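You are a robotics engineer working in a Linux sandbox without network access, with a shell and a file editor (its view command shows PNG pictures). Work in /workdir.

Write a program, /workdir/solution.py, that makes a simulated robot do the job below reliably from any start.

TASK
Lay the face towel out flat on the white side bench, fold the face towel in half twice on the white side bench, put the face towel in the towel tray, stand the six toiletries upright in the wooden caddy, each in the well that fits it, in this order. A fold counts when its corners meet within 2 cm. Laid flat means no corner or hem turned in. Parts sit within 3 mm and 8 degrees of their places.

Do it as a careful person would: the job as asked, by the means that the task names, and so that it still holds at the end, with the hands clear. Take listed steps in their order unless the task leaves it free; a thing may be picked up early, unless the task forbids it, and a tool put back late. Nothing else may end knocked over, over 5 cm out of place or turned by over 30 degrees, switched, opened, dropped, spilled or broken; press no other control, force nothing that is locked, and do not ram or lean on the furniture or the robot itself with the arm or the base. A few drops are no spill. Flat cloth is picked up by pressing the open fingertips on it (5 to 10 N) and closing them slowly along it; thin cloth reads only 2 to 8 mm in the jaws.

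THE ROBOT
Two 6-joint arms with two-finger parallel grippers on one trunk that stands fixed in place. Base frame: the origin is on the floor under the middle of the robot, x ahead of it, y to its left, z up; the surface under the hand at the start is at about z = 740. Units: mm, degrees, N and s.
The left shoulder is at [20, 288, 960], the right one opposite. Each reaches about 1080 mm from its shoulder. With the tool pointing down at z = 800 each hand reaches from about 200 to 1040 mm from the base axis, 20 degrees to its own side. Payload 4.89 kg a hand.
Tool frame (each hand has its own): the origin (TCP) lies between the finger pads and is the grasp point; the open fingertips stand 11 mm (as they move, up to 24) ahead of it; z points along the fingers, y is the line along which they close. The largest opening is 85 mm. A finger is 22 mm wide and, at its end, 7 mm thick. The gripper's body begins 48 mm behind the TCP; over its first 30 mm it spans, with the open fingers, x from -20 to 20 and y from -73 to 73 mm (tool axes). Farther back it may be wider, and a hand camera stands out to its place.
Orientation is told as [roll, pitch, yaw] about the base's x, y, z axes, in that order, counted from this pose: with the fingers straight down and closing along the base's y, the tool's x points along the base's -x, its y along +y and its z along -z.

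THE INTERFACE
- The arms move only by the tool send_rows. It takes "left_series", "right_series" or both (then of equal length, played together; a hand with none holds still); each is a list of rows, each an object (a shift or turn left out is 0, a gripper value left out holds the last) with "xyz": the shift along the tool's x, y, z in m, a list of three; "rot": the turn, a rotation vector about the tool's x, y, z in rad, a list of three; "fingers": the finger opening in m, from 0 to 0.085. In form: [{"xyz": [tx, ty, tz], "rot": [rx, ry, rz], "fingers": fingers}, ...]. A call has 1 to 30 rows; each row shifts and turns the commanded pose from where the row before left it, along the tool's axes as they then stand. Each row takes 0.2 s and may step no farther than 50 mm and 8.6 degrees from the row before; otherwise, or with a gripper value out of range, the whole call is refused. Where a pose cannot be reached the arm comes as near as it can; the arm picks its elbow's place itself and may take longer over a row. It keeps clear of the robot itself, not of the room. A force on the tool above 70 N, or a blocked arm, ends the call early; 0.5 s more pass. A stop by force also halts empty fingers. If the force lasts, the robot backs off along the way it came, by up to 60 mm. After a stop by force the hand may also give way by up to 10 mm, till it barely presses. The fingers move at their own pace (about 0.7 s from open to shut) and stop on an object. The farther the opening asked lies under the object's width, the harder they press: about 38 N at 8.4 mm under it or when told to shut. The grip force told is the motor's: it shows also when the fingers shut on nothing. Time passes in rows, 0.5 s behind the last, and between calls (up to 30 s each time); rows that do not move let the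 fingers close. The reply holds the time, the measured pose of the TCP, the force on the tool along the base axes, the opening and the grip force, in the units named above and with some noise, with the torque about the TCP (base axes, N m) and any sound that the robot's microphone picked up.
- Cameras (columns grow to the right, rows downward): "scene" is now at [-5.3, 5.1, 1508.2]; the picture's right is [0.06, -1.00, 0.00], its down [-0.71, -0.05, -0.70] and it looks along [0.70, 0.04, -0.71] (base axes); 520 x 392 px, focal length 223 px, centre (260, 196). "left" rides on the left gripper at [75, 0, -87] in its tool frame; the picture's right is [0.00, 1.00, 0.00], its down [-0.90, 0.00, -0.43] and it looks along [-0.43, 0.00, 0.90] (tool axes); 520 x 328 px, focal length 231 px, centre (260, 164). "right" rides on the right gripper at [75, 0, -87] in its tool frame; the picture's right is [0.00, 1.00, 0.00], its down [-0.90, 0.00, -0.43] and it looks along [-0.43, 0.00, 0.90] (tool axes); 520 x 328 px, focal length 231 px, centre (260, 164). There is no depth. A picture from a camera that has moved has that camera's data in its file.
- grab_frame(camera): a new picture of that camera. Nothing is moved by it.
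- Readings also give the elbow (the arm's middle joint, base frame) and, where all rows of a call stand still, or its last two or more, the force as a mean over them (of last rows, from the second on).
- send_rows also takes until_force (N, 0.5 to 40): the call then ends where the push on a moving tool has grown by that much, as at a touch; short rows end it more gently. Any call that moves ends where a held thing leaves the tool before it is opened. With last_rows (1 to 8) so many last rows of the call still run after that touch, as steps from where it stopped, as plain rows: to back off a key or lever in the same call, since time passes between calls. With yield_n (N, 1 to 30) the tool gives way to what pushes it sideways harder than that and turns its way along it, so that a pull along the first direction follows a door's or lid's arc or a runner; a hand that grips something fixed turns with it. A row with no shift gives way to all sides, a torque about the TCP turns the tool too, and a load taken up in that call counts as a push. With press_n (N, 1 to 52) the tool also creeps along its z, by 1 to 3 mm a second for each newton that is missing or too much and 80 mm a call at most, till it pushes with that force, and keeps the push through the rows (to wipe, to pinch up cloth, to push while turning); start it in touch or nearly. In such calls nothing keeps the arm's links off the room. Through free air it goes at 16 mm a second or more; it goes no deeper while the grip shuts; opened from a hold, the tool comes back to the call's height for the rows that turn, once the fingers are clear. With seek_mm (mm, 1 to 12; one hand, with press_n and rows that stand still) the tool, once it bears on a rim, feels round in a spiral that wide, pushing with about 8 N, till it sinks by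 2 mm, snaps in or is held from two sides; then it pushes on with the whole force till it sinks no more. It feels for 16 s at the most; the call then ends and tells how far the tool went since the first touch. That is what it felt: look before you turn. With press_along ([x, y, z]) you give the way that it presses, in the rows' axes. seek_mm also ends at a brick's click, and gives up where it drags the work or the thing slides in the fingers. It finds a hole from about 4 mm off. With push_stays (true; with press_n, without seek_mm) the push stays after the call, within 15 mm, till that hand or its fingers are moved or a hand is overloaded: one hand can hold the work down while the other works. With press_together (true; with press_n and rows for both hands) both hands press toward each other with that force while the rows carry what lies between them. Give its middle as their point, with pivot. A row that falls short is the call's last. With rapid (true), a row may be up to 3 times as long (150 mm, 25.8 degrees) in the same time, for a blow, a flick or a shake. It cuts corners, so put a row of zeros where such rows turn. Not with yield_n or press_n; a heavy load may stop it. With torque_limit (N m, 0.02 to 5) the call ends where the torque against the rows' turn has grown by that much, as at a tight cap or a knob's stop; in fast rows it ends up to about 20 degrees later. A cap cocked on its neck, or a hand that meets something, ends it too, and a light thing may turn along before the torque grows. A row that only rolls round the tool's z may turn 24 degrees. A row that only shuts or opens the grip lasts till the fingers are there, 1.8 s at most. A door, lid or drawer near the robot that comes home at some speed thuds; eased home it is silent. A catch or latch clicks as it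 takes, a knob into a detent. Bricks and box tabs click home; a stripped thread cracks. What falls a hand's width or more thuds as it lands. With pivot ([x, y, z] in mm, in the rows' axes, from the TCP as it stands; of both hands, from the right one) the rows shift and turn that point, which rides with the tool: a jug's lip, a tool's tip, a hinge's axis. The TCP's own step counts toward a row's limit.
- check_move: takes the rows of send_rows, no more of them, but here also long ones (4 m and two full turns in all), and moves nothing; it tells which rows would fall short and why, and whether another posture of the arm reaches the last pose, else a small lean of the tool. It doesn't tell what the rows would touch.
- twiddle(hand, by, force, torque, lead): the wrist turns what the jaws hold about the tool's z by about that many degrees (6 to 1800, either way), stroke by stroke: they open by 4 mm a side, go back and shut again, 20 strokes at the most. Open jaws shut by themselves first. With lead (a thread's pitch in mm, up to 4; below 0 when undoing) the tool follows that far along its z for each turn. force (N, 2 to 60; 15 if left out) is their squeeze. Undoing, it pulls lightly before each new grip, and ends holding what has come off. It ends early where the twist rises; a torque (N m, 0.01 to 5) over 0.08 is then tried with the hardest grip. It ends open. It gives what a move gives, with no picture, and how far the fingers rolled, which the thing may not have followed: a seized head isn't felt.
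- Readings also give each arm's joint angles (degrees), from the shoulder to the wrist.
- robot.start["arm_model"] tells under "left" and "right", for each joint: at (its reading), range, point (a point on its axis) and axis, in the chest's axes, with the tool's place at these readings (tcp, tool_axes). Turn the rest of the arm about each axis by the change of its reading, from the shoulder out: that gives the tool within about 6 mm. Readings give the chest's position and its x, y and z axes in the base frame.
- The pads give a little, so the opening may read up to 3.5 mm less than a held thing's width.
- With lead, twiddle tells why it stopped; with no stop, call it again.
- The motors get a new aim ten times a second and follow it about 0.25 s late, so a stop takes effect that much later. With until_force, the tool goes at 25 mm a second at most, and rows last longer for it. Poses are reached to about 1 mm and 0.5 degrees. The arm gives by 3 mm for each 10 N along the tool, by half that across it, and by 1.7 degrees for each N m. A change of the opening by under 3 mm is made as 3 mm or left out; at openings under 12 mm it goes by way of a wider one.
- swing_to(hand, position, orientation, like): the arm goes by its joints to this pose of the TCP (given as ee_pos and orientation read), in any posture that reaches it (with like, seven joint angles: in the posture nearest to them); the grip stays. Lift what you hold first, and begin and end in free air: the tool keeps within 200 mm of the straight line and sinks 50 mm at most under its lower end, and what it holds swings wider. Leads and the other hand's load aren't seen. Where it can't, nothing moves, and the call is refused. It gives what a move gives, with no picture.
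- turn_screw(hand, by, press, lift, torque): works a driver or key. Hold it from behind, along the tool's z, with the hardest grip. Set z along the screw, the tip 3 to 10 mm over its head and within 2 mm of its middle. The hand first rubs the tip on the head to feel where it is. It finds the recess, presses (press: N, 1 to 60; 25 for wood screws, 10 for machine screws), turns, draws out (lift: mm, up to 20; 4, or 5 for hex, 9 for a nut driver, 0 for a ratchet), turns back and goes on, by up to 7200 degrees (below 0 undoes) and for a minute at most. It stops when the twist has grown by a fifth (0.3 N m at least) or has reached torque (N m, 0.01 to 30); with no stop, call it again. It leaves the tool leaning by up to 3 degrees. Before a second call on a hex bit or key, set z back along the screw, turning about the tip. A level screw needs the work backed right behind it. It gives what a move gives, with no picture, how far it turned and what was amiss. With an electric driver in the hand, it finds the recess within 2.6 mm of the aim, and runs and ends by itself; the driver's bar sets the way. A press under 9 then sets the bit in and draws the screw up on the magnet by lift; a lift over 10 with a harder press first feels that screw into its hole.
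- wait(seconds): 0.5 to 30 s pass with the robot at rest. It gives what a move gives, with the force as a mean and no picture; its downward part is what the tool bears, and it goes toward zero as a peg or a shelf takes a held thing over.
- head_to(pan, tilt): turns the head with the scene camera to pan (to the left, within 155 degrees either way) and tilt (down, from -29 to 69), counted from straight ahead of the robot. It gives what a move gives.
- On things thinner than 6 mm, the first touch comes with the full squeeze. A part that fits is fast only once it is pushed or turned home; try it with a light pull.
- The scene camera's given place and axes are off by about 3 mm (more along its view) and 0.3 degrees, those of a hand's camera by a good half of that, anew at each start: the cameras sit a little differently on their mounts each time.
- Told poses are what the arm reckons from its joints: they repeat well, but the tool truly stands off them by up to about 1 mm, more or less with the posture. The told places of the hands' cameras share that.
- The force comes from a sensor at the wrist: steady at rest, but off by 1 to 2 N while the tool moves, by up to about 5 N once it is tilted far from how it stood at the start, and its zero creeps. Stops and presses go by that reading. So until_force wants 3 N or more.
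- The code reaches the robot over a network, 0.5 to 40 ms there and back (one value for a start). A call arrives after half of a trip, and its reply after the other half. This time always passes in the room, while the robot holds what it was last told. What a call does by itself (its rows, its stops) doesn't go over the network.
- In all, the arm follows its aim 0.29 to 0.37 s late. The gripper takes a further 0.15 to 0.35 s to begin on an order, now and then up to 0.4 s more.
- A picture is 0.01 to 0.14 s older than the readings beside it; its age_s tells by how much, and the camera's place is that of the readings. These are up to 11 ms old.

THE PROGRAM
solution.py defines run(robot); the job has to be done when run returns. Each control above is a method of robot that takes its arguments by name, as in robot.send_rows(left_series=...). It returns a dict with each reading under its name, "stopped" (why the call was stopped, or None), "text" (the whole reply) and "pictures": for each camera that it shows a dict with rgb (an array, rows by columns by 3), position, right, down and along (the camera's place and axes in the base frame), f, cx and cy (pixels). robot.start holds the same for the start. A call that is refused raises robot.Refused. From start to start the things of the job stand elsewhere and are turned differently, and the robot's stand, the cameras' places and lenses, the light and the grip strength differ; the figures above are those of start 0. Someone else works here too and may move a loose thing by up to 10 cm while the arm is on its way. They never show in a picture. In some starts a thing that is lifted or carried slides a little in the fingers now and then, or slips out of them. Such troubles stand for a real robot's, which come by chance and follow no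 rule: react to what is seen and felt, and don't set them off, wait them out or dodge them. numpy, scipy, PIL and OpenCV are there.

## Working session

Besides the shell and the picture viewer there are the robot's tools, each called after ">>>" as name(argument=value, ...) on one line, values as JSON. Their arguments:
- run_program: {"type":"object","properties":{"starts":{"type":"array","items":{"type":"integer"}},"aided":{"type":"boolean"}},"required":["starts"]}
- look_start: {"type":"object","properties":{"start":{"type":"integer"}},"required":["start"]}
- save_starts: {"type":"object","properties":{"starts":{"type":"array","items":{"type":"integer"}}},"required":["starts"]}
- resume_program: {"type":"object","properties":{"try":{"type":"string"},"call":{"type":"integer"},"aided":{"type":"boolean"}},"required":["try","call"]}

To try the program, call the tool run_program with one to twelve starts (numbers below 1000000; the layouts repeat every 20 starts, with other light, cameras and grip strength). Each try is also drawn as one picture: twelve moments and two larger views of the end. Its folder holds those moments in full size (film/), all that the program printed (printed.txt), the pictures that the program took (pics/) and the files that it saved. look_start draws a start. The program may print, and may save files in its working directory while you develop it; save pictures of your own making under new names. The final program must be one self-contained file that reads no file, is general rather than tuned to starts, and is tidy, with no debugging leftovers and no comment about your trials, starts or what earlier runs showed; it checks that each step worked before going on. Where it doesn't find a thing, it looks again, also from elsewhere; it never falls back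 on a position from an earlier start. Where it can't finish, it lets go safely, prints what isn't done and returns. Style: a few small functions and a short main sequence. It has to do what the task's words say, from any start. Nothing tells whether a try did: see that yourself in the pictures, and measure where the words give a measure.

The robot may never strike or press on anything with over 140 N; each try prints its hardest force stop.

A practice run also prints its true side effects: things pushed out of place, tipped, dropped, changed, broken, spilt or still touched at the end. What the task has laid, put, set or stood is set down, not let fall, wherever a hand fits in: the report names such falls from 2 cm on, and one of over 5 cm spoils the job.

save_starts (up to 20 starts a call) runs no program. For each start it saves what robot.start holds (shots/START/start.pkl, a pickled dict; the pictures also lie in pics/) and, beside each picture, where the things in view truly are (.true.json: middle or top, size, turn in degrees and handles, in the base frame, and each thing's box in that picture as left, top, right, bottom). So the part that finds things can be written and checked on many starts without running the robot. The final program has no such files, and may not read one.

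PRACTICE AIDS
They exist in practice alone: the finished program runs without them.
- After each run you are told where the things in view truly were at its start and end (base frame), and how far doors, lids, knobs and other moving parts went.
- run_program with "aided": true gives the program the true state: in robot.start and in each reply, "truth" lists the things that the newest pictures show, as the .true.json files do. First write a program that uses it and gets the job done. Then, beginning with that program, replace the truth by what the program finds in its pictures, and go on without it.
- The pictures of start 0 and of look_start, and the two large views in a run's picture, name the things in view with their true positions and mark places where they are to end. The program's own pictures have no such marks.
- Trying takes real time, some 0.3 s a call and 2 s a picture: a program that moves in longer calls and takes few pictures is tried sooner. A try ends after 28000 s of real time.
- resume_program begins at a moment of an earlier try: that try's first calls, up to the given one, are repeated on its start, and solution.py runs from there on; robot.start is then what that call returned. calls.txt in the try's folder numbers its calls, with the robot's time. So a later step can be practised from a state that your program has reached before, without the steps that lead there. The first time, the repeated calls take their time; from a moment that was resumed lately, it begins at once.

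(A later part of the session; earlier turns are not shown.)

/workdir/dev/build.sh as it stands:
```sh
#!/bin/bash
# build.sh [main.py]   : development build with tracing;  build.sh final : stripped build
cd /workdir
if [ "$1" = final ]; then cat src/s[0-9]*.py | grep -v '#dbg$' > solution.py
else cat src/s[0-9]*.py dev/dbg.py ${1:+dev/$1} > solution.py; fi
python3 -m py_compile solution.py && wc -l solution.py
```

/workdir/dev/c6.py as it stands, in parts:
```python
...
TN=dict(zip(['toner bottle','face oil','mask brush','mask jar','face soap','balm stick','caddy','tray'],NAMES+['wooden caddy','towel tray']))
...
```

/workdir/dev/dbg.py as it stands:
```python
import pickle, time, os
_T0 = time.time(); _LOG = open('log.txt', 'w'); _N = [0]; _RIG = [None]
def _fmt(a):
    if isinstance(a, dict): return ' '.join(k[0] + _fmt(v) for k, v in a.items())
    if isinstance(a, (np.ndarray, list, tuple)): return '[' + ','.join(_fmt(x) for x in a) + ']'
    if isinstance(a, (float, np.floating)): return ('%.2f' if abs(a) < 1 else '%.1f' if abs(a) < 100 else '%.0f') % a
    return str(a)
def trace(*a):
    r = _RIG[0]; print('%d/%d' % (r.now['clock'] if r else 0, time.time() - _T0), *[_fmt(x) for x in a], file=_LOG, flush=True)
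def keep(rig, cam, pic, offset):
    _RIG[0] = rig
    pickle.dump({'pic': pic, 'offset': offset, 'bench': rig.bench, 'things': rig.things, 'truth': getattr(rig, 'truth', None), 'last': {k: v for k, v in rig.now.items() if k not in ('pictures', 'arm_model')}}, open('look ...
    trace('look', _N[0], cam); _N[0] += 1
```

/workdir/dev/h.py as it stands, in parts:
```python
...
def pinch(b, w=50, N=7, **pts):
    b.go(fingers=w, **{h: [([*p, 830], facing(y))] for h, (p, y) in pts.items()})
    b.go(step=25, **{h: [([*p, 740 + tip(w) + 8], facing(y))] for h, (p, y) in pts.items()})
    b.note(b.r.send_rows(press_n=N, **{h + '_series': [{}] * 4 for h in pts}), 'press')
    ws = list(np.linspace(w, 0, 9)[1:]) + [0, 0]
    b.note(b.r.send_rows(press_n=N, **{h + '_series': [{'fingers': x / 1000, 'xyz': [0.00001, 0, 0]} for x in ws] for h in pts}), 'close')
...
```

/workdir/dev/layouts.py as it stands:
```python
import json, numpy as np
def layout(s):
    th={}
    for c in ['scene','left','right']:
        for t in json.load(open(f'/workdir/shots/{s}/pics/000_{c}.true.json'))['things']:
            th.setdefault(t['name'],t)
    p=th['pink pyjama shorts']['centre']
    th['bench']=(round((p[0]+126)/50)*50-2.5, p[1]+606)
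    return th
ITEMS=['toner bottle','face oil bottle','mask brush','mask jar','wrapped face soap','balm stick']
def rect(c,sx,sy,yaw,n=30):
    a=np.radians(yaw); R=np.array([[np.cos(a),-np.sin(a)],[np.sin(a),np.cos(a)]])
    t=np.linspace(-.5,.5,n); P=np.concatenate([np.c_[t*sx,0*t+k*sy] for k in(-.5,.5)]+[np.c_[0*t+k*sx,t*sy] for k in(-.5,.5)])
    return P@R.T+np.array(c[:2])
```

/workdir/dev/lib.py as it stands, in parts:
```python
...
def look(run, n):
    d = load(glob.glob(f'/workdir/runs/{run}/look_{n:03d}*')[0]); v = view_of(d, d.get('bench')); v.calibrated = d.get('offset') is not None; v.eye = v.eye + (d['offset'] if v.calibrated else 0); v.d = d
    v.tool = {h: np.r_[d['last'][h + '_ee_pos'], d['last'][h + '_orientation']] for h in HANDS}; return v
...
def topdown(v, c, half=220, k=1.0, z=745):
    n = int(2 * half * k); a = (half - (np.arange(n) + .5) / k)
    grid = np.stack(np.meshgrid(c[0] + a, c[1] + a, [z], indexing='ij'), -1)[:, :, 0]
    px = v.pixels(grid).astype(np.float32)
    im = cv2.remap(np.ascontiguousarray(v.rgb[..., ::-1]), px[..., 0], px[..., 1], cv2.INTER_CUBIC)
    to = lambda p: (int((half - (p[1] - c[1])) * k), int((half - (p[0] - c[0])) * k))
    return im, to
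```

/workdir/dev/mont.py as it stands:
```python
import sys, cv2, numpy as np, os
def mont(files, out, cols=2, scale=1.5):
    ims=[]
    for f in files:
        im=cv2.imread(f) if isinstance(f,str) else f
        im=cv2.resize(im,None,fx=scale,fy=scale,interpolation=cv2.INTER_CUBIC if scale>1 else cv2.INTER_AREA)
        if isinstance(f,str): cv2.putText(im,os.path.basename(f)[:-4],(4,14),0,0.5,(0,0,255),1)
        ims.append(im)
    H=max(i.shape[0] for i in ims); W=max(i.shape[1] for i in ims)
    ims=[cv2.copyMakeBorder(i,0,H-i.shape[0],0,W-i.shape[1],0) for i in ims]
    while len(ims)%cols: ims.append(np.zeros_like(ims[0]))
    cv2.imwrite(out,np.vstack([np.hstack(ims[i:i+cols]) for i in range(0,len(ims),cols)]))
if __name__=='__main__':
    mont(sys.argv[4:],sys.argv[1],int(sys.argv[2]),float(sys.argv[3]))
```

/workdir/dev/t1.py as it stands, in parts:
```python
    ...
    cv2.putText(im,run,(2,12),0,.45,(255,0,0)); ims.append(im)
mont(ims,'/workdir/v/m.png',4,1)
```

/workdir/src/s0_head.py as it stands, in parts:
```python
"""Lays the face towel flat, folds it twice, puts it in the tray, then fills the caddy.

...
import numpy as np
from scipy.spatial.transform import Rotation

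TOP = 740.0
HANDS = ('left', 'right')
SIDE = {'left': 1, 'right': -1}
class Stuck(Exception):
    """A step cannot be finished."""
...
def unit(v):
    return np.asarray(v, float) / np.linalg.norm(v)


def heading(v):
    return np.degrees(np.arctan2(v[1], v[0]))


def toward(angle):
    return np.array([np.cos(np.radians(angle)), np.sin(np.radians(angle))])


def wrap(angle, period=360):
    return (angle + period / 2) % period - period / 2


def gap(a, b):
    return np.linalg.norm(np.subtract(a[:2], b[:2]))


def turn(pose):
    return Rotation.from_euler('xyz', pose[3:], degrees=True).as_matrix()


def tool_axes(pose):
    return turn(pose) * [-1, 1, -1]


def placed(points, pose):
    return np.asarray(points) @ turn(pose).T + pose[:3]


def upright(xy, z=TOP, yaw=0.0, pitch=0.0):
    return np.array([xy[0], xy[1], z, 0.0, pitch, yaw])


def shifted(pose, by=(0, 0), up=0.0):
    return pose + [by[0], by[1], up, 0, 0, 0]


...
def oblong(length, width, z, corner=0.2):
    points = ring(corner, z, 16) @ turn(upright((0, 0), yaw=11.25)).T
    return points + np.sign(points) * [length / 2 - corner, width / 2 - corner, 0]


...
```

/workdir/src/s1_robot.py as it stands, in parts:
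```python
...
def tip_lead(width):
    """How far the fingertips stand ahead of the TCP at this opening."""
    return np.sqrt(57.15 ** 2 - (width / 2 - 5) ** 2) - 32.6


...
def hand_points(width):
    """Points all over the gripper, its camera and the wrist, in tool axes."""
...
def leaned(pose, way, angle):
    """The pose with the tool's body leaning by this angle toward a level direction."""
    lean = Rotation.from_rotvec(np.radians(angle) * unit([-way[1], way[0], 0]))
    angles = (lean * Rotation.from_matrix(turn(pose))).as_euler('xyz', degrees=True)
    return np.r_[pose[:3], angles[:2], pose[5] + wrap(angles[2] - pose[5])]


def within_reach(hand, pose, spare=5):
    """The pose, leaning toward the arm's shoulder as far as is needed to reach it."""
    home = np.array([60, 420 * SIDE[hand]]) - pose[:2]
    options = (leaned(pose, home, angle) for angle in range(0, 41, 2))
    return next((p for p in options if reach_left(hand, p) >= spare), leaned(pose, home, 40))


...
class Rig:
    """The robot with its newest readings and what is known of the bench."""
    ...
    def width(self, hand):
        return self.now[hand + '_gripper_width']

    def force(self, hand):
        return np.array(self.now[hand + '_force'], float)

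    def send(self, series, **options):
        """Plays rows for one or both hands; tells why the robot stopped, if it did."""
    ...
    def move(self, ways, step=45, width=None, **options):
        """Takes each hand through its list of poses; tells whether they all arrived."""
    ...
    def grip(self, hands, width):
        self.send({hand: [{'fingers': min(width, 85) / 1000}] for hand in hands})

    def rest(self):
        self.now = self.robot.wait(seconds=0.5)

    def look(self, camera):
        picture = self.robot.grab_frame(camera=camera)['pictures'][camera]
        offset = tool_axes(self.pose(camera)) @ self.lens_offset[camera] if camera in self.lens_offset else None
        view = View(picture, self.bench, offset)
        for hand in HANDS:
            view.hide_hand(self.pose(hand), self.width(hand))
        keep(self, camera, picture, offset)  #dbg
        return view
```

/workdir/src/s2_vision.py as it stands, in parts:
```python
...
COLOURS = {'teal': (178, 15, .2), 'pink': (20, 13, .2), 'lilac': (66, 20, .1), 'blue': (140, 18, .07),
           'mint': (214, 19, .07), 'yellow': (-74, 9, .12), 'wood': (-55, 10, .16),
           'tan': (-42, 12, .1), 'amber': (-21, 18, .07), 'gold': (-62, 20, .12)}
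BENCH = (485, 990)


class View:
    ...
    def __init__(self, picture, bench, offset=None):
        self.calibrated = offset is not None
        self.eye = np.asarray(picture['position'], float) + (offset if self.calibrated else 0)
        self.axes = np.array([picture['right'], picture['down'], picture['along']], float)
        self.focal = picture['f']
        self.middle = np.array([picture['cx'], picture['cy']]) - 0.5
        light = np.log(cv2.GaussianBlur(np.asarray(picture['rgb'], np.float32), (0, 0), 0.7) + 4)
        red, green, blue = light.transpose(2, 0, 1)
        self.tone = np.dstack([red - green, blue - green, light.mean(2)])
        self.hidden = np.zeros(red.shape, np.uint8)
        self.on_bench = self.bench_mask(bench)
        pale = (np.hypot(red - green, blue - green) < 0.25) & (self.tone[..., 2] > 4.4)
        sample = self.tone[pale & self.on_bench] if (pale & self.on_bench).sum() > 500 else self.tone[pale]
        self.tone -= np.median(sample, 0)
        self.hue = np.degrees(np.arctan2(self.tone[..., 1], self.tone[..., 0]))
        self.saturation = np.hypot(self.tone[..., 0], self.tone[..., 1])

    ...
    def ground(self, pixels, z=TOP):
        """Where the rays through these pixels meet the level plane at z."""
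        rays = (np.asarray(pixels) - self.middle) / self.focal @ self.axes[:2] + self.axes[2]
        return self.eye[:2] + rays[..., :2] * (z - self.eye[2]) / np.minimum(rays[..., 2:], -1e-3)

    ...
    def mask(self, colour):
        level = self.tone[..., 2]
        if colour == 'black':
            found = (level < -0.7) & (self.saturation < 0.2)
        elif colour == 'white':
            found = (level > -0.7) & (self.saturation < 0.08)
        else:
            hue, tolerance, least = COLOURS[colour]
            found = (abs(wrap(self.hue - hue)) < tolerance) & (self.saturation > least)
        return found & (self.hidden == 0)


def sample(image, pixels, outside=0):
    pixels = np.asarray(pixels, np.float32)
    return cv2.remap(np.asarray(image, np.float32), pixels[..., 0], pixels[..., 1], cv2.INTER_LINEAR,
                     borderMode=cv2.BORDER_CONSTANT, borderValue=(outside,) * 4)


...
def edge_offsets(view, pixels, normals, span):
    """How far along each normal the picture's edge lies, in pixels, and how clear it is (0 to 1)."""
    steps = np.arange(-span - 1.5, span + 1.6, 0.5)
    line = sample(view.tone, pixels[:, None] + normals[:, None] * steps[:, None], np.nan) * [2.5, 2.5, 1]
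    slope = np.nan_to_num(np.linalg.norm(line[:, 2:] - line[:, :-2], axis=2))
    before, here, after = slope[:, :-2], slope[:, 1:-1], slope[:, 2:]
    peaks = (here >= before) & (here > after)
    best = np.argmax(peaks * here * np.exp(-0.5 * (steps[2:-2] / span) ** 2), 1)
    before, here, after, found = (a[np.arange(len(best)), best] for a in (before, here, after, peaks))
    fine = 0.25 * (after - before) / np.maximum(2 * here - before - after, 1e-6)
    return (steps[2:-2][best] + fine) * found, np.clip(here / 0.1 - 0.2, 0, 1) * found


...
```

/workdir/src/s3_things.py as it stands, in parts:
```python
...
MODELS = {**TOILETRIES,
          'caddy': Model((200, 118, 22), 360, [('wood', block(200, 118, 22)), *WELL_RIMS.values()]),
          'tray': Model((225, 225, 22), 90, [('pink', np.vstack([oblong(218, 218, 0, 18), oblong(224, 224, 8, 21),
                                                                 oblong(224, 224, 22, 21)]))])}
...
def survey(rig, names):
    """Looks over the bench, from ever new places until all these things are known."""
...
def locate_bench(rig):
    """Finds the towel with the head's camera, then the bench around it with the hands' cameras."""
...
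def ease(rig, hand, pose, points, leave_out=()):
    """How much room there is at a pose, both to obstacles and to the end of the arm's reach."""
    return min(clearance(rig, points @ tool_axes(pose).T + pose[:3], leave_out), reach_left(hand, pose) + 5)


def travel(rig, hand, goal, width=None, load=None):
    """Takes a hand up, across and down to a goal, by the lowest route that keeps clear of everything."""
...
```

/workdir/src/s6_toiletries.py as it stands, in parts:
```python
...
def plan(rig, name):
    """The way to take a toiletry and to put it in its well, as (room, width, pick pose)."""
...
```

```bash
cd /workdir; cat > src/s4_towel.py <<'E'
# ---------------------------------------------------------------- seeing the towel

TOWEL = 315.0
SPACING = 2.0


def outline(views, bench, z=TOP + 4):
    """The towel's outline, anticlockwise in even steps, and whether all of it is in sight."""
    xs, ys = (middle + np.arange(-size / 2 - 80, size / 2 + 20) for middle, size in zip(bench, BENCH))
    grid = np.stack(np.meshgrid(xs, ys, [z], indexing='ij'), -1)[:, :, 0]
    teal, seen = np.ones(grid.shape[:2], bool), np.zeros(grid.shape[:2], bool)
    for view in views:
        pixels = view.pixels(grid)
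        open_to_view = sample(cv2.dilate(view.hidden, np.ones((5, 5))), pixels, 1) == 0
        teal &= (sample(view.towel(), pixels) > 0.5) | ~open_to_view
        seen |= open_to_view
    patch = cv2.morphologyEx((teal & seen).astype(np.uint8), cv2.MORPH_OPEN, np.ones((3, 3)))
    contours = cv2.findContours(patch, cv2.RETR_EXTERNAL, cv2.CHAIN_APPROX_NONE)[0]
    contour = max(contours, key=cv2.contourArea, default=None)
    if contour is None or cv2.contourArea(contour) < 3000:
        return None, False
    columns, rows = contour[:, 0].T
    loop = gaussian_filter1d(grid[rows, columns, :2], 1.5, axis=0, mode='wrap')
    loop = loop if cv2.contourArea(loop.astype(np.float32), True) > 0 else loop[::-1]
    run = np.r_[0, np.cumsum(np.linalg.norm(np.diff(loop, axis=0), axis=1))]
    whole = cv2.erode(seen.astype(np.uint8), np.ones((5, 5)))[rows, columns].mean() > 0.99
    return np.stack([np.interp(np.arange(0, run[-1], SPACING), run, c) for c in loop.T], 1), whole


def see_towel(rig, near):
    """Looks down on the towel with both hands; gives its outline."""
    for aside in (170, 130, 220):
        rig.move({hand: [within_reach(hand, upright(near + [-10, aside * SIDE[hand]], 1090, 0, 10))]
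                  for hand in HANDS}, width=85)
        rig.rest()
        loop, whole = outline([rig.look(hand) for hand in HANDS], rig.bench)
        trace('towel', whole, truth(rig))  #dbg
        near = rig.bench[:2] if loop is None else loop.mean(0)
        if whole:
            return loop
    if loop is None:
        raise Stuck('the towel is not on the bench')
    return loop


def bends(loop, arm):
    """How far the outline turns outward at each of its points, between chords of this length."""
    count = int(arm / SPACING)
    return wrap(heading((np.roll(loop, -count, 0) - loop).T) - heading((loop - np.roll(loop, count, 0)).T))


def tips(loop):
    """The indices of the outline's corners and tips."""
    bend = bends(loop, 10) + bends(loop, 24)
    return np.nonzero((bend == maximum_filter1d(bend, 21, mode='wrap')) & (bend > 85))[0]


def stretch_of(loop, first, last):
    return np.roll(loop, -first, 0)[:(last - first) % len(loop) + 1]


def sag(edge):
    """How far a stretch of outline strays from its chord."""
    along = unit(edge[-1] - edge[0])
    return abs((edge - edge[0]) @ [-along[1], along[0]]).max()


def four_corners(loop):
    """The corners of the four straight sides that fit the outline, and how far the outline strays from them."""
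    box = cv2.boxPoints(cv2.minAreaRect(loop.astype(np.float32)))
    marks = sorted(int(np.argmin(np.linalg.norm(loop - corner, axis=1))) for corner in box)
    lines = []
    for first, last in zip(marks, np.roll(marks, -1)):
        side = stretch_of(loop, first, last)
        if len(side) < 20:
            return box, np.inf
        lines.append(cv2.fitLine(side[6:-6].astype(np.float32), cv2.DIST_HUBER, 0, 0.01, 0.01)[:, 0])
    corners = np.array([a[2:] + a[:2] * np.linalg.solve(np.c_[a[:2], -b[:2]] + 1e-9, b[2:] - a[2:])[0]
                        for a, b in zip(np.roll(lines, 1, 0), lines)], np.float32)
    return corners.astype(float), max(abs(cv2.pointPolygonTest(corners, tuple(point), True)) for point in loop)


def sides(corners):
    return np.linalg.norm(np.roll(corners, -1, 0) - corners, axis=1)


def lies_flat(loop):
    corners, stray = four_corners(loop)
    trace('flat?', sides(corners), stray)  #dbg
    return stray < 9 and abs(sides(corners) - TOWEL).max() < 12


# ---------------------------------------------------------------- handling cloth

# point: on the cloth's edge; along: the way the edge runs toward the other hand; inward: into the cloth.
Edge = namedtuple('Edge', 'point along inward')
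# opening of the jaws, how far inside the edge the inner finger presses, and with what force.
Pinch = namedtuple('Pinch', 'opening depth force')
HEM, TWO_LAYERS, STACK = Pinch(44, 32, 6), Pinch(48, 38, 6), Pinch(58, 44, 8)


def tips_at(xy, z, yaw, width=0):
    return upright(xy, z + tip_lead(width), yaw)


def pinch_pose(edge, yaw, pinch, z=TOP + 3):
    return tips_at(edge.point + edge.inward * (pinch.depth - pinch.opening / 2), z, yaw, pinch.opening)


def holds_cloth(rig, hand):
    return 1.5 < rig.width(hand) < 30


def pinch_edge(rig, hand, edge, yaw, pinch, thickness=6):
    """Presses one finger on the cloth and sweeps the edge against it with the other."""
    pose = pinch_pose(edge, yaw, pinch, TOP + thickness)
    if not (travel(rig, hand, shifted(pose, up=60), pinch.opening) and rig.move({hand: [pose]}, step=25)):
        return False
    sweep = np.sign(tool_axes(pose)[:2, 1] @ edge.inward) * (pinch.opening - 4) / 14000
    closing = [{'fingers': width / 1000, 'xyz': [0, sweep, 0]} for width in np.linspace(pinch.opening, 4, 8)[1:]]
    rig.send({hand: [{}] * (2 + thickness // 4) + closing
              + [{'fingers': 0, 'xyz': [0.001, 0, 0]}, {'xyz': [-0.001, 0, 0]}, {}]}, press_n=pinch.force)
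    trace('pinched', hand, rig.width(hand), rig.pose(hand), rig.force(hand), rig.now['stopped'])  #dbg
    return holds_cloth(rig, hand)


def let_go(rig, hands, onward, opening=50):
    """Opens the leading fingers only, so that the cloth unrolls forward, and lifts the hands off it."""
    series = {hand: [{'fingers': opening * k / 4000,
                      'xyz': (np.r_[onward, 0] @ tool_axes(rig.pose(hand)) * opening / 8000).tolist()}
                     for k in range(1, 5)] + [{}, {}] for hand in hands}
    rig.send(series)
    rig.move({hand: [shifted(rig.pose(hand), 12 * np.asarray(onward), 35),
                     shifted(rig.pose(hand), 12 * np.asarray(onward), 120)] for hand in hands}, step=30)


def cloth_yaws(rig, hand, edge, pinch, later=lambda yaw: []):
    """The tool's yaw with the most room to pinch an edge and to reach later poses, as (room, yaw)."""
    points = hand_points(pinch.opening)
    return max((min(min(ease(rig, hand, pose, points) for pose in [pinch_pose(edge, yaw, pinch), *later(yaw)]), 15)
                - abs(yaw + 45) / 100, yaw) for yaw in wrap(heading(edge.along) + np.array([0, 180])))


# ---------------------------------------------------------------- laying it flat

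def free_place(rig):
    """The middle of the clearest square on the bench for the flat towel, as (room, middle)."""
    rims = np.vstack([placed(oblong(*MODELS[name].size[:2], 0, 1), pose) for name, pose in rig.things.items()])
    rims = np.linspace(rims, np.roll(rims.reshape(-1, 16, 3), 1, 1).reshape(-1, 3), 12).reshape(-1, 3)
    rims = ((rims - rig.bench[:3]) @ turn(rig.bench))[:, :2]
    spots = np.array(list(itertools.product(TOWEL / 2 - BENCH[0] / 2 + np.arange(3, 30, 4), np.arange(-200, 300, 2))))
    rooms = np.array([abs(rims - spot).max(1).min() - TOWEL / 2 for spot in spots])
    best = np.argmax(np.minimum(rooms, 25) + spots[:, 0] / 10 + rooms / 100)
    return rooms[best], placed([*spots[best], 0], rig.bench)[:2]


def nudge_tray(rig, distance):
    """Slides the tray a little to the left by its rim."""
    tray = rig.things['tray']
    outward = 180 + wrap(tray[5], 90)
    rim = tips_at(tray[:2] + 110.5 * toward(outward), TOP + 11, outward - 270)
    if travel(rig, 'left', shifted(rim, up=50), 34) and rig.move({'left': [rim]}, step=15):
        rig.grip(['left'], 0)
        rig.move({'left': [shifted(rim, [0, distance])]}, step=8)
        rig.things['tray'] = shifted(tray, rig.pose('left')[:2] - rim[:2])
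        rig.grip(['left'], 34)
    rig.move({'left': [shifted(rig.pose('left'), up=120)]})


def edge_at(loop, index, way):
    """The edge that leaves a tip of the outline forward (1) or backward (-1)."""
    along = unit(loop[(index + 20 * way) % len(loop)] - loop[(index + 2 * way) % len(loop)])
    return Edge(loop[(index + 7 * way) % len(loop)], along, way * np.array([-along[1], along[0]]))


def tip_pairs(loop):
    """Pairs of tips to lift the towel by, with their promise: a whole straight hem ranks first."""
    fine, coarse = bends(loop, 8), bends(loop, 24)
    for first, last in itertools.permutations(tips(loop), 2):
        between, length = stretch_of(loop, first, last), gap(loop[first], loop[last])
        if len(between) < len(loop) / 2 and 150 < length < TOWEL + 20:
            square = sum(np.exp(-((coarse[k] - 90) / 30) ** 2) * min(fine[k] / 70, 1) for k in (first, last))
            hem = np.exp(-(sag(between) / 25) ** 2 - ((length - TOWEL) / 40) ** 2)
            yield square * (1 + 2 * hem) - between[:, 0].mean() / 1000, (edge_at(loop, first, 1), edge_at(loop, last, -1))


def straightening(edges, hand):
    """The turn of a hand that brings its edge in line with the other hand, and both across the bench."""
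    chord = heading(edges['right'].point - edges['left'].point)
    return wrap(-90 - chord) + wrap(chord + 90 - 90 * SIDE[hand] - heading(edges[hand].along))


def plan_lift(rig, loop, place, skip):
    """Chooses an edge and a yaw for each hand, leaving out the best few."""
    plans = []
    for promise, pair in tip_pairs(loop):
        options = []
        for edges in (dict(zip(HANDS, pair)), dict(zip(HANDS, pair[::-1]))):
            ends = {hand: place + [TOWEL / 2, (TOWEL / 2 - 15) * SIDE[hand]] for hand in HANDS}
            rooms, yaws = zip(*(cloth_yaws(rig, hand, edges[hand], HEM, lambda yaw: [within_reach(
                hand, tips_at(ends[hand], TOP + 30, yaw + straightening(edges, hand)))]) for hand in HANDS))
            across = unit(edges['left'].point - edges['right'].point)[1]
            if across > -0.6:
                options.append((min(rooms) + 5 * across, edges, dict(zip(HANDS, yaws))))
        room, edges, yaws = max(options, key=lambda option: option[0])
        plans.append((promise + min(room + 5, 0), edges, yaws))
        trace('pair', promise, room, edges['left'].point, edges['right'].point, yaws)  #dbg
    if not plans:
        raise Stuck('the towel shows no two tips to lift it by')
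    return sorted(plans, key=lambda plan: -plan[0])[skip % len(plans)][1:]


def take_both(rig, edges, yaws):
    """Pinches the nearer edge, leans that hand out of the way, and pinches the other."""
    first, second = sorted(HANDS, key=lambda hand: edges[hand].point[0])
    rig.move({hand: [upright((480, 380 * SIDE[hand]), 980, yaws[hand])] for hand in HANDS})
    if not pinch_edge(rig, first, edges[first], yaws[first], HEM, 20):
        return False
    if gap(edges[first].point, edges[second].point) < 260:
        away = unit(edges[first].point - edges[second].point) + [0, 0.5 * SIDE[first]]
        pose = rig.pose(first)
        rig.move({first: [leaned(shifted(pose, -10 * unit(away), 4), away, -25) * [1, 1, 1, 0, 0, 0]
                          + leaned(pose, away, 25) * [0, 0, 0, 1, 1, 1]]})
    return pinch_edge(rig, second, edges[second], yaws[second], HEM, 20)


def hang_out(rig, edges, yaws, place):
    """Lifts the towel, turns it to hang across the bench and pulls its top edge straight."""
    start = {hand: rig.pose(hand) for hand in HANDS}
    chord = start['left'][:2] - start['right'][:2]
    middle, half = start['right'][:2] + chord / 2, np.linalg.norm(chord) / 2
    ways = {hand: [shifted(start[hand], up=60)] for hand in HANDS}
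    for hand, share in itertools.product(HANDS, (0.25, 0.5, 0.75, 1)):
        spoke = toward(heading(chord) + share * wrap(90 - heading(chord)))
        xy = middle + share * (place - [60, 0] - middle) + SIDE[hand] * (half - 4) * spoke
        ways[hand].append(np.r_[xy, np.interp(share, (0, 0.5, 1), (830, 1040, 1095)), (1 - share) * start[hand][3:5],
                                yaws[hand] + share * straightening(edges, hand)])
    arrived = rig.move(ways)
    if arrived and all(holds_cloth(rig, hand) for hand in HANDS):
        rig.rest()
        rig.move({hand: [shifted(ways[hand][-1], [0, (TOWEL / 2 - half + 4) * SIDE[hand]])] for hand in HANDS},
                 step=5, until_force=3.5)
        trace('stretched', gap(rig.pose('left'), rig.pose('right')), rig.force('left'), rig.force('right'), rig.width('left'), rig.width('right'))  #dbg
    return arrived


def draw_over_edge(rig, place):
    """Lowers the hanging towel in front of the bench and draws it up over the edge to its place."""
    front = rig.bench[0] - BENCH[0] / 2
    half = gap(rig.pose('left'), rig.pose('right')) / 2 - 2
    path = [(front - 55, 1060), (front - 55, 790), (front + 145, 765), (place[0] + TOWEL / 2 - 30, TOP + 10)]
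    rig.move({hand: [within_reach(hand, tips_at((x, place[1] + half * SIDE[hand]), z, rig.pose(hand)[5]))
                     for x, z in path] for hand in HANDS})


def lay_flat(rig):
    """Hangs the towel out and lays it down until it lies flat; gives its corners."""
    room, place = free_place(rig)
    if room < 10 and 'tray' in rig.things:
        nudge_tray(rig, min(2 * (16 - room), 42))
        room, place = free_place(rig)
    trace('place', room, place)  #dbg
    misses = 0
    for _ in range(4):
        loop = see_towel(rig, place)
        if lies_flat(loop):
            return four_corners(loop)[0]
        edges, yaws = plan_lift(rig, loop, place, misses // 2)
        if take_both(rig, edges, yaws):
            misses = 0
            hang_out(rig, edges, yaws, place)
            draw_over_edge(rig, place)
        else:
            misses += 1
        let_go(rig, HANDS, [1, 0])
    see_towel(rig, place)  #dbg
    raise Stuck('the towel does not lie flat')


E
python3 - <<'E'
import re
p='/workdir/src/s0_head.py'; s=open(p).read()
s=s.replace("from scipy.spatial.transform","from scipy.ndimage import gaussian_filter1d, maximum_filter1d\nfrom scipy.spatial.transform"); open(p,'w').write(s)
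p='/workdir/src/s2_vision.py'; s=open(p).read()
s=s.replace('''        return found & (self.hidden == 0)
''','''        return found & (self.hidden == 0)

    def towel(self):
        """For each pixel, about the share of it that the towel fills."""
        green = -self.tone[..., 0] * (abs(wrap(self.hue - COLOURS['teal'][0])) < 25)
        inside = self.mask('teal')
        return green / (0.7 * np.median(green[inside])) if inside.any() else 0 * green
''')
s=s.replace("self.focal = picture['f']","self.focal = picture['f'] * 0.98")
open(p,'w').write(s)
p='/workdir/src/s4_towel.py'; s=open(p).read()
s=s.replace('''        pose = rig.pose(first)
        rig.move({first: [leaned(shifted(pose, -10 * unit(away), 4), away, -25) * [1, 1, 1, 0, 0, 0]
                          + leaned(pose, away, 25) * [0, 0, 0, 1, 1, 1]]})
''','''        rig.move({first: [leaned(shifted(rig.pose(first), 10 * unit(away), 5), away, 25)]})
''')
open(p,'w').write(s)
E
cat >> dev/dbg.py <<'E'
def truth(rig):
    t = getattr(rig, 'truth', None) or []
    t = t.get('things', t) if isinstance(t, dict) else t
    t = next((x for x in t if x['name'] == 'face towel'), None)
    return t and str((t['own_corners'], t['lies_open'], t['top_z'])).replace('.0', '').replace(' ', '')
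E
sed -i "s/        picture = self.robot.grab_frame(camera=camera)\['pictures'\]\[camera\]/        reply = self.robot.grab_frame(camera=camera)\n        self.truth = reply.get('truth')  #dbg\n        picture = reply['pictures'][camera]/" src/s1_robot.py
cat > dev/t4.py <<'E'
from lib import *
import lib
def trace(*a): print(*a)
ims=[]
for r in sorted(glob.glob('/workdir/runs/013_*'))+['/workdir/runs/012_start20','/workdir/runs/012_start23']:
    run=r.split('/')[-1]; s=int(run.split('start')[1])%20
    L=layout(s); t=L['face towel']
    try: vs=[look(run,3),look(run,4)]
    except Exception as e: continue
    b=upright(L['bench']); t0=time.time(); loop,whole=outline(vs,b)
    im,to=topdown(vs[0],t['centre'],190,0.95,744)
    for p in loop: cv2.circle(im,to(p),0,(0,0,255),-1)
    f,c=bends(loop,8),bends(loop,24)
    for k in tips(loop): cv2.putText(im,'%d/%d'%(f[k],c[k]),to(loop[k]),0,.4,(255,0,0))
    P=sorted(tip_pairs(loop),key=lambda p:-p[0])
    for e in P[0][1]: cv2.arrowedLine(im,to(e.point),to(e.point+32*e.inward),(0,255,255),2)
    cv2.putText(im,run+' %d '%whole+' '.join('%.2f'%p[0] for p in P[:3]),(2,12),0,.45,(255,0,0)); ims.append(im)
mont(ims,'/workdir/v/m.png',4,1)
E
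cd dev; python3 t4.py
```

```text
(no output)
```

View /workdir/v/m.png

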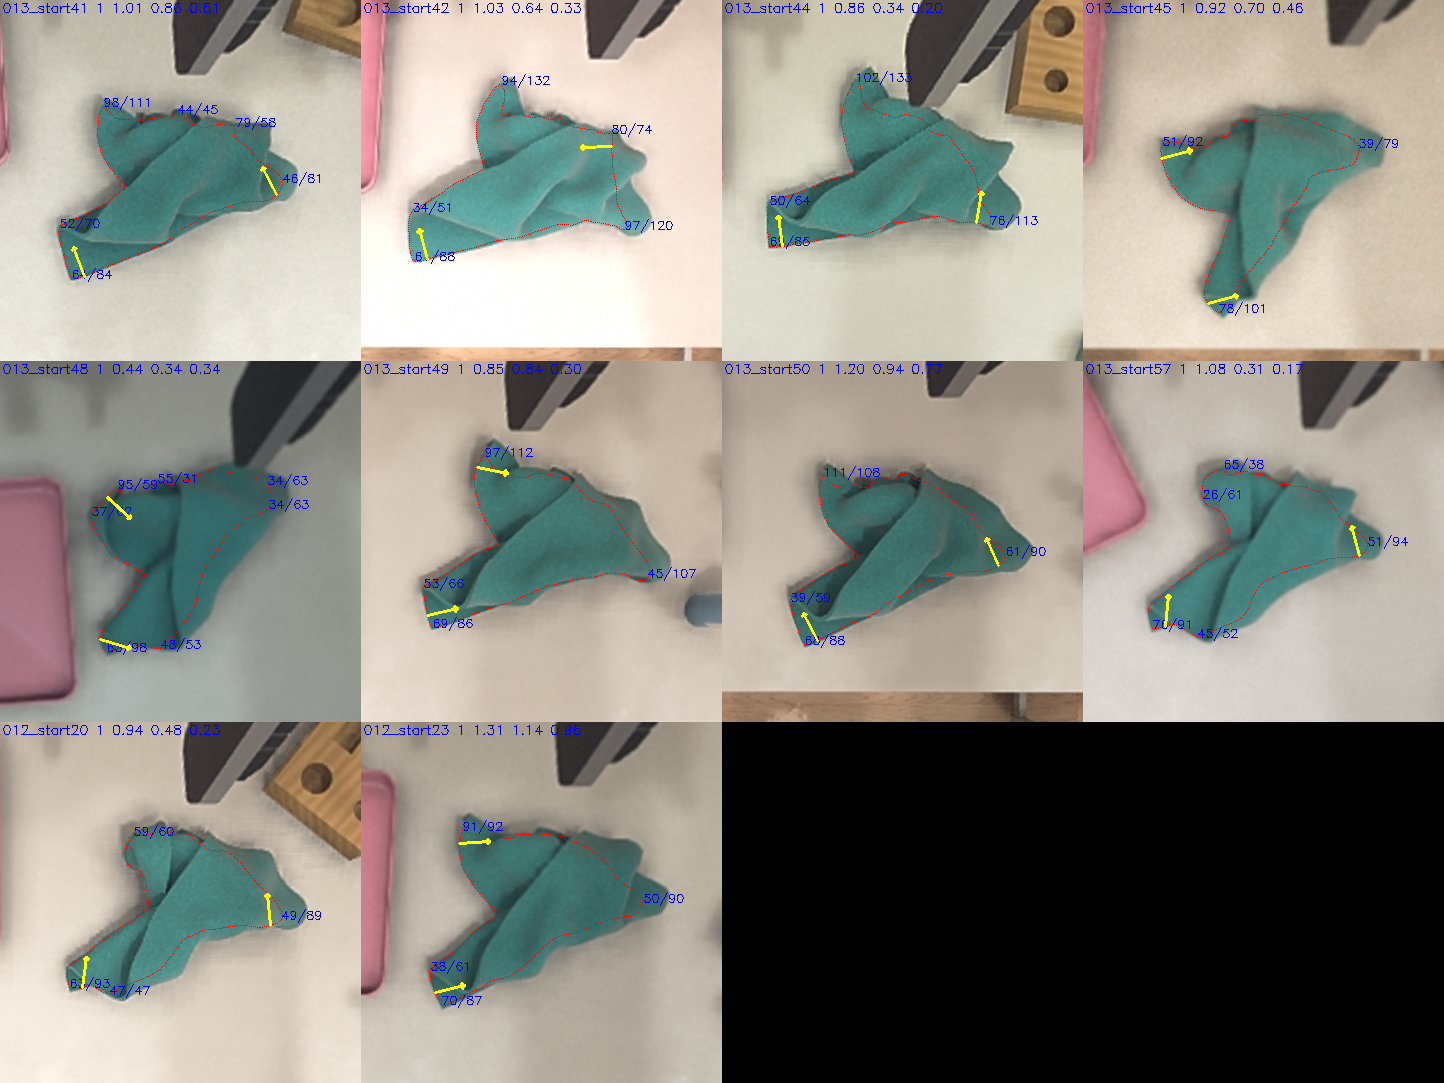

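```bash
cd /workdir; python3 - <<'E'
p='/workdir/src/s4_towel.py'; s=open(p).read()
a=s.index('def outline('); b=s.index('def bends(')
s=s[:a]+'''def outline(view, z=TOP + 4):
    """The towel's outline, anticlockwise in even steps, and whether all of it is in sight."""
    share = cv2.resize(view.towel() * view.bench_near, None, fx=3, fy=3)
    patch = cv2.morphologyEx((share > 0.5).astype(np.uint8), cv2.MORPH_OPEN, np.ones((4, 4)))
    contours = cv2.findContours(patch, cv2.RETR_EXTERNAL, cv2.CHAIN_APPROX_NONE)[0]
    contour = max(contours, key=cv2.contourArea, default=None)
    if contour is None or cv2.contourArea(contour) < 5000:
        return None, False
    pixels = (gaussian_filter1d(contour[:, 0].astype(float), 2, axis=0, mode='wrap') - 1) / 3
    loop = view.ground(pixels, z)
    run = np.r_[0, np.cumsum(np.linalg.norm(np.diff(loop, axis=0), axis=1))]
    cut_off = sample(cv2.dilate(view.hidden, np.ones((5, 5))), (pixels + 0.02 * (pixels - view.middle))[None], 1) > 0
    return np.stack([np.interp(np.arange(0, run[-1], SPACING), run, c) for c in loop.T], 1), not cut_off.any()


def see_towel(rig, near):
    """The towel's outline as the left hand sees it from above and the right hand from the side."""
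    for height in (1090, 1130, 1170):
        rig.move({hand: [within_reach(hand, upright(near + [20, aside], height, 0, 10))]
                  for hand, aside in zip(HANDS, (0, -320))}, width=85)
        rig.rest()
        loop, whole = outline(rig.look('left'))
        trace('towel', whole, truth(rig))  #dbg
        centred = whole and gap(loop.mean(0), near) < 70
        near = rig.bench[:2] if loop is None else loop.mean(0)
        if centred:
            break
    if loop is None:
        raise Stuck('the towel is not on the bench')
    aslant = outline(rig.look('right'))[0]
    return loop, loop if aslant is None else aslant


'''+s[b:]
a=s.index('def tip_pairs('); b=s.index('def straightening(')
s=s[:a]+'''def tip_pairs(loop, aslant):
    """Pairs of tips to lift the towel by, with their promise: low, sharp ones with a hem between rank first."""
    fine, coarse = bends(loop, 8), bends(loop, 24)
    worth = {}
    for k in tips(loop):
        parallax = np.linalg.norm(aslant - loop[k], axis=1).min()
        worth[k] = min(fine[k] / 65, 1) * min(coarse[k] / 85, 1) / (1 + (parallax / 12) ** 2)
    for first, last in itertools.permutations(worth, 2):
        between, length = stretch_of(loop, first, last), gap(loop[first], loop[last])
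        if len(between) < len(loop) / 2 and 140 < length < TOWEL + 20:
            hem = np.exp(-(sag(between) / 25) ** 2 - ((length - TOWEL) / 40) ** 2)
            promise = (worth[first] + worth[last]) * (1 + 2 * hem) - between[:, 0].mean() / 1000
            yield promise, (edge_at(loop, first, 1), edge_at(loop, last, -1))


'''+s[b:]
s=s.replace("def plan_lift(rig, loop, place, skip):","def plan_lift(rig, pairs, place, skip):").replace("in tip_pairs(loop):","in pairs:")
s=s.replace("loop = see_towel(rig, place)\n        if lies","loop, aslant = see_towel(rig, place)\n        if lies").replace("plan_lift(rig, loop, place, m","plan_lift(rig, tip_pairs(loop, aslant), place, m")
s=s.replace(" * view.bench_near","")
open(p,'w').write(s)
E
cd dev; sed -i 's/loop,whole=outline(vs,b)/loop,whole=outline(vs[0]); asl=outline(vs[1])[0]/; s/tip_pairs(loop)/tip_pairs(loop,asl)/; s/^    f,c=bends/    for p in asl: cv2.circle(im,to(p),0,(255,0,255),-1)\n    f,c=bends/' t4.py; python3 t4.py
```

```text
(no output)
```

View /workdir/v/m.png

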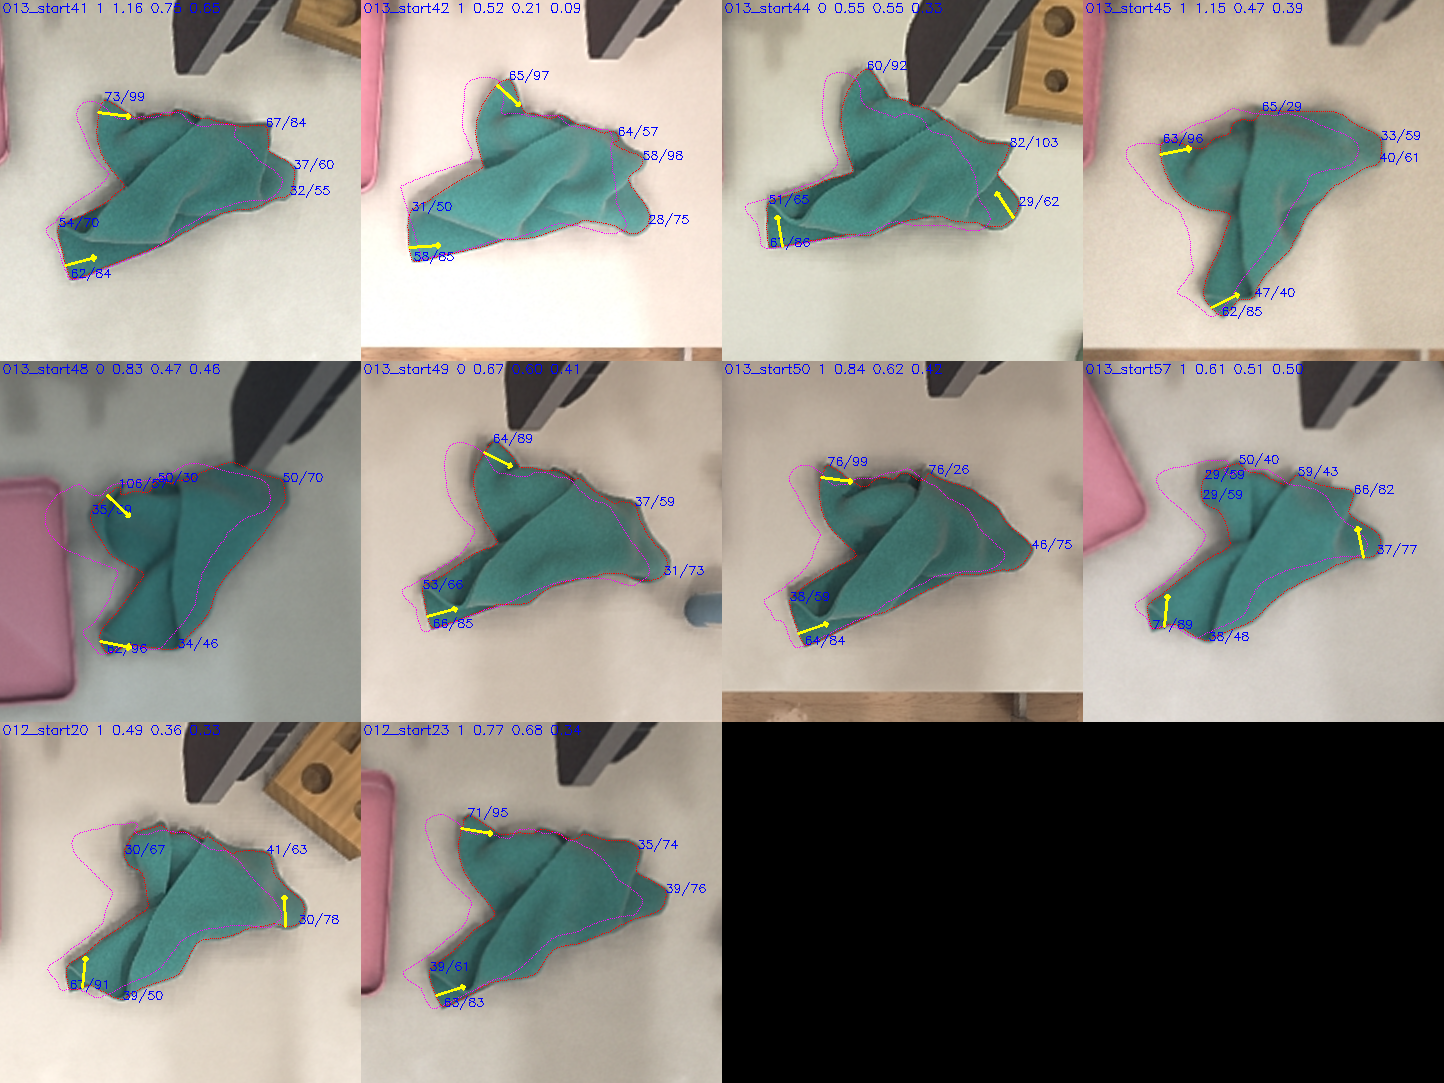

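```bash
cd /workdir; sed -i "s/self.focal = picture\['f'\] \* 0.98/self.focal = picture['f']/" src/s2_vision.py; cat dev/z4.py; python3 - <<'E'
p='/workdir/src/s2_vision.py'; s=open(p).read()
s=s.replace('''        light = np.log(cv2.GaussianBlur(np.asarray(picture['rgb'], np.float32), (0, 0), 0.7) + 4)
''','''        self.colour = cv2.GaussianBlur(np.asarray(picture['rgb'], np.float32), (0, 0), 0.7) + 4
        light = np.log(self.colour)
''')
s=s.replace('''    line = sample(view.tone, pixels[:, None] + normals[:, None] * steps[:, None], np.nan) * [2.5, 2.5, 1]
''','''    line = sample(view.colour, pixels[:, None] + normals[:, None] * steps[:, None], np.nan)
    line = line / line.mean(1, keepdims=True) @ [[2.5, 0, 1 / 3], [-2.5, -2.5, 1 / 3], [0, 2.5, 1 / 3]]
''')
open(p,'w').write(s)
E
cd dev; python3 z4.py
```

```text
from lib import *
np.set_printoptions(precision=1)
for run in sorted(glob.glob('../runs/013*')):
    r=run.split('/')[-1]; s=int(r.split('start')[1])%20; out=[]; c=layout(s)['wooden caddy']; p0=None
    for n in range(2,14):
        v=look(r,n)
        if v.d['pic']['position'][1]>v.tool['right'][1]+150: continue
        if v.calibrated: v.eye=v.eye-v.d['offset']
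        p0=upright(c['centre'],740,c['yaw'])
        if shown(v,'caddy',p0)<.7: continue
        p,a=fit([v],MODELS['caddy'].parts,p0,(0,1,2,5),(6,4,3,2,2))
        if a>.7: out.append('%d:%.1f'%(v.eye[2]-762,p[2]-740))
    print(r,*out)
    rows=[]
    for l in open(run+'/log.txt'):
        w=l.split()
        if w[1]=='look': n=int(w[2])
        if w[1]=='held': nm=w[3] if w[2] in('mask','face') else w[2]; a=np.r_[eval(w[7]),float(w[8])]; two=np.array(eval(w[4])); w0=look(r,n).d['last']['right_gripper_width']
        if w[1]=='hover': b=np.r_[eval(w[5]),float(w[6])]; rows.append('%s d%s w%.1f'%(nm,str((b-a)[[0,2,3]]).replace('  ',' '),look(r,n).d['last']['right_gripper_width']-w0))
    print('     ',' | '.join(rows))
013_start41 416:-6.2 416:-6.3 416:-5.5 225:-4.0 224:-4.2 225:-3.8
      jar d[ 1.2 -1.6 1. ] w0.0 | soap d[ 2.5 -2.9 3.2] w0.0 | balm d[ 1.4 -0.6 1.3] w0.0 | oil d[-0.2 2.6 1.6] w0.0 | brush d[-1.1 3.4 1.2] w0.0 | toner d[ 0.6 -1.5 -1.9] w0.0
013_start42 417:-3.7 416:-3.4 417:-2.5 416:-2.4 224:-1.0 224:-1.2 224:-1.5
      jar d[ 1.3 -2.1 1.3] w0.0 | soap d[ 2.2 -4.1 1.4] w0.0 | balm d[1.4 1.4 2.2] w0.0 | oil d[ 1.9 -4.5 -2.8] w-10.1 | toner d[ 2.1 -3.7 -0.2] w0.0
013_start44 416:-5.5 415:-5.7 416:-4.8 224:-3.1 224:-3.2 225:-2.7 139:-2.6
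      jar d[ 1.6 -1.4 1.4] w0.0 | soap d[ 1.9 -3.8 0.7] w0.0 | balm d[ 4.3 -7.2 -0. ] w-0.3 | oil d[ 2.5 -4. -0.3] w0.0 | brush d[ 4.2 -7.9 -1.9] w0.0 | toner d[ 2.6 0. -0.1] w-0.4
013_start45 416:-3.8 416:-3.9 413:-3.3 225:-2.1 224:-1.9 224:-2.0
      jar d[ 1.1 -0.7 0.8] w0.0 | soap d[ 2.4 -2.5 5. ] w0.0 | balm d[ 4.6 -8.9 -1.2] w0.0 | oil d[-6. 15.1 7.1] w0.0 | brush d[ 0.4 -0.5 0. ] w0.0 | toner d[ 1.9 -2.6 -0.9] w0.0
013_start48 417:-3.6 416:-4.2 226:-2.3 225:-1.9 225:-1.5
      jar d[ 1.1 -0.8 0.9] w0.0 | balm d[ 2. -2.4 1. ] w0.0 | oil d[-0.2 -0.9 -0.9] w0.0 | brush d[0.1 0.2 0.2] w0.0 | toner d[ 1.1 -1.1 0.2] w0.0 | soap d[ 1.1 -0.7 -0.5] w0.0
013_start49 416:-1.9 416:-2.0 224:0.2 224:-0.1 224:0.1 121:0.1
      jar d[ 0.4 -0.6 0.8] w0.0 | soap d[ 1.4 -2.5 2.8] w0.0 | balm d[ 2.3 -2.5 1.1] w0.0 | oil d[-4.1 12.1 5. ] w0.0 | brush d[-1.3 3.9 1.9] w0.0 | toner d[-0. -0.7 0.3] w0.0
013_start50 416:-4.0 221:-1.0 216:-0.8 222:-0.9
      jar d[ 0.3 -0.1 0.4] w0.0 | soap d[ 2.8 -2.4 7.2] w0.0 | balm d[ 0.9 -0.5 0.8] w-0.4 | oil d[-0.2 0.1 -0.5] w0.0 | brush d[ 0.6 -1.2 -0.6] w0.0 | toner d[0.3 0. 0.7] w0.0
013_start57 415:-4.0 417:-3.6 410:-2.5 225:-1.8 223:-1.7 223:-1.6
      jar d[ 0.8 -0.7 0.6] w0.0 | soap d[ 1.1 -1.7 0.5] w0.0 | balm d[ 4.9 -7.3 -0.6] w0.0 | oil d[ 1.9 -5.4 -2.8] w0.0 | brush d[ 1.1 -0.4 0.8] w0.0 | toner d[0.3 0.8 1. ] w0.0
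```

```bash
cd /workdir; python3 - <<'E'
p='/workdir/src/s2_vision.py'; s=open(p).read()
s=s.replace('''        self.colour = cv2.GaussianBlur(np.asarray(picture['rgb'], np.float32), (0, 0), 0.7) + 4
        light = np.log(self.colour)
''','''        self.light = cv2.GaussianBlur((np.asarray(picture['rgb'], np.float32) + 4) ** GAMMA, (0, 0), 0.7)
        light = np.log(self.light) / GAMMA
''')
s=s.replace('''sample(view.colour, pixels''','''sample(view.light, pixels''').replace("line = line / line.mean(1, keepdims=True) @","line = line / (GAMMA * line.mean(1, keepdims=True)) @")
s=s.replace("BENCH = (485, 990)\n","BENCH = (485, 990)\nGAMMA = 2.2\n")
open(p,'w').write(s)
E
cd dev; python3 z4.py | grep start
```

```text
013_start41 416:-4.7 416:-4.9 416:-4.2 225:-3.7 224:-3.9 225:-3.6
013_start42 417:-1.2 416:-1.3 417:-1.0 416:-0.4 224:-0.5 224:-0.7 224:-1.0
013_start44 416:-2.8 415:-2.9 416:-2.9 224:-2.6 224:-2.6 225:-2.3 139:-2.4
013_start45 416:-1.6 416:-2.0 413:-1.5 225:-1.6 224:-1.4 224:-1.7
013_start48 417:-1.8 416:-2.5 226:-1.9 225:-1.5 225:-1.2
013_start49 416:-0.0 416:-0.2 224:0.5 224:0.3 224:0.5 121:0.2
013_start50 416:-3.5 221:-1.0 216:-0.6 222:-0.7
013_start57 415:-2.5 417:-1.8 410:-1.4 225:-1.5 223:-1.3 223:-1.4
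```

```bash
cd /workdir; python3 - <<'E'
p='/workdir/src/s2_vision.py'; s=open(p).read()
a=s.index("        green = -self.tone"); b=s.index("def sample(")
s=s[:a]+'''        inside = self.mask('teal')
        if not inside.any():
            return np.zeros(inside.shape, np.float32)
        tint = -self.tone[..., 0]
        excess = self.light[..., 1] * (1 - np.exp(-GAMMA * tint))
        share = np.maximum(excess / np.median(excess[inside]), tint / (1.2 * np.median(tint[inside])))
        return share * cv2.dilate(inside.astype(np.uint8), np.ones((5, 5)))


'''+s[b:]
open(p,'w').write(s)
E
cat > dev/m_flat.py <<'E'
def run(robot):
    rig = Rig(robot)
    locate_bench(rig)
    survey(rig, list(MODELS))
    try:
        print(lay_flat(rig).round())
    except Stuck as e:
        print(e)
E
cd dev; python3 t4.py; cat > t5.py <<'E'
from lib import *
from c6 import TN
class R: pass
for s in range(20):
    L=layout(s); rig=R(); rig.bench=upright(L['bench']); rig.things={n:upright(L[t].get('centre',L[t].get('top')),740,L[t]['yaw']) for n,t in TN.items()}
    t0=time.time(); print(s,free_place(rig),'%.2f'%(time.time()-t0),end=' | ')
E
python3 t5.py; ./build.sh m_flat.py
```

```text
0 (np.float64(-13.200179248555855), array([719.5,  78. ])) 0.12 | 1 (np.float64(11.912009408193853), array([615.5, -62. ])) 0.12 | 2 (np.float64(37.32769636695713), array([689.5, 142. ])) 0.12 | 3 (np.float64(11.327696366957127), array([689.5,  30. ])) 0.11 | 4 (np.float64(-11.91300202534103), array([689.5,  34. ])) 0.12 | 5 (np.float64(28.553082289516965), array([739.5, 122. ])) 0.12 | 6 (np.float64(58.82385380203945), array([689.5,  22. ])) 0.12 | 7 (np.float64(29.25447466442651), array([639.5, -42. ])) 0.12 | 8 (np.float64(13.501756623879942), array([739.5,  72. ])) 0.12 | 9 (np.float64(20.226537909265346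), array([689.5,  22. ])) 0.12 | 10 (np.float64(35.894997606563976), array([789.5, -40. ])) 0.12 | 11 (np.float64(24.547572077615882), array([665.5,   6. ])) 0.12 | 12 (np.float64(34.34344367004431), array([739.5,  70. ])) 0.12 | 13 (np.float64(11.51921471959676), array([689.5,  40. ])) 0.12 | 14 (np.float64(25.10914001203753), array([731.5,  68. ])) 0.12 | 15 (np.float64(36.83150597574809), array([689.5,  48. ])) 0.12 | 16 (np.float64(21.81184048286525), array([681.5, -84. ])) 0.12 | 17 (np.float64(8.319195373394564), array([715.5,  76. ])) 0.12 | 18 (np.float64(-9.63457596612011), array([665.5,  52. ])) 0.12 | 19 (np.float64(2.4629487414572964), array([689.5,  18. ])) 0.12 | 1080 solution.py
```

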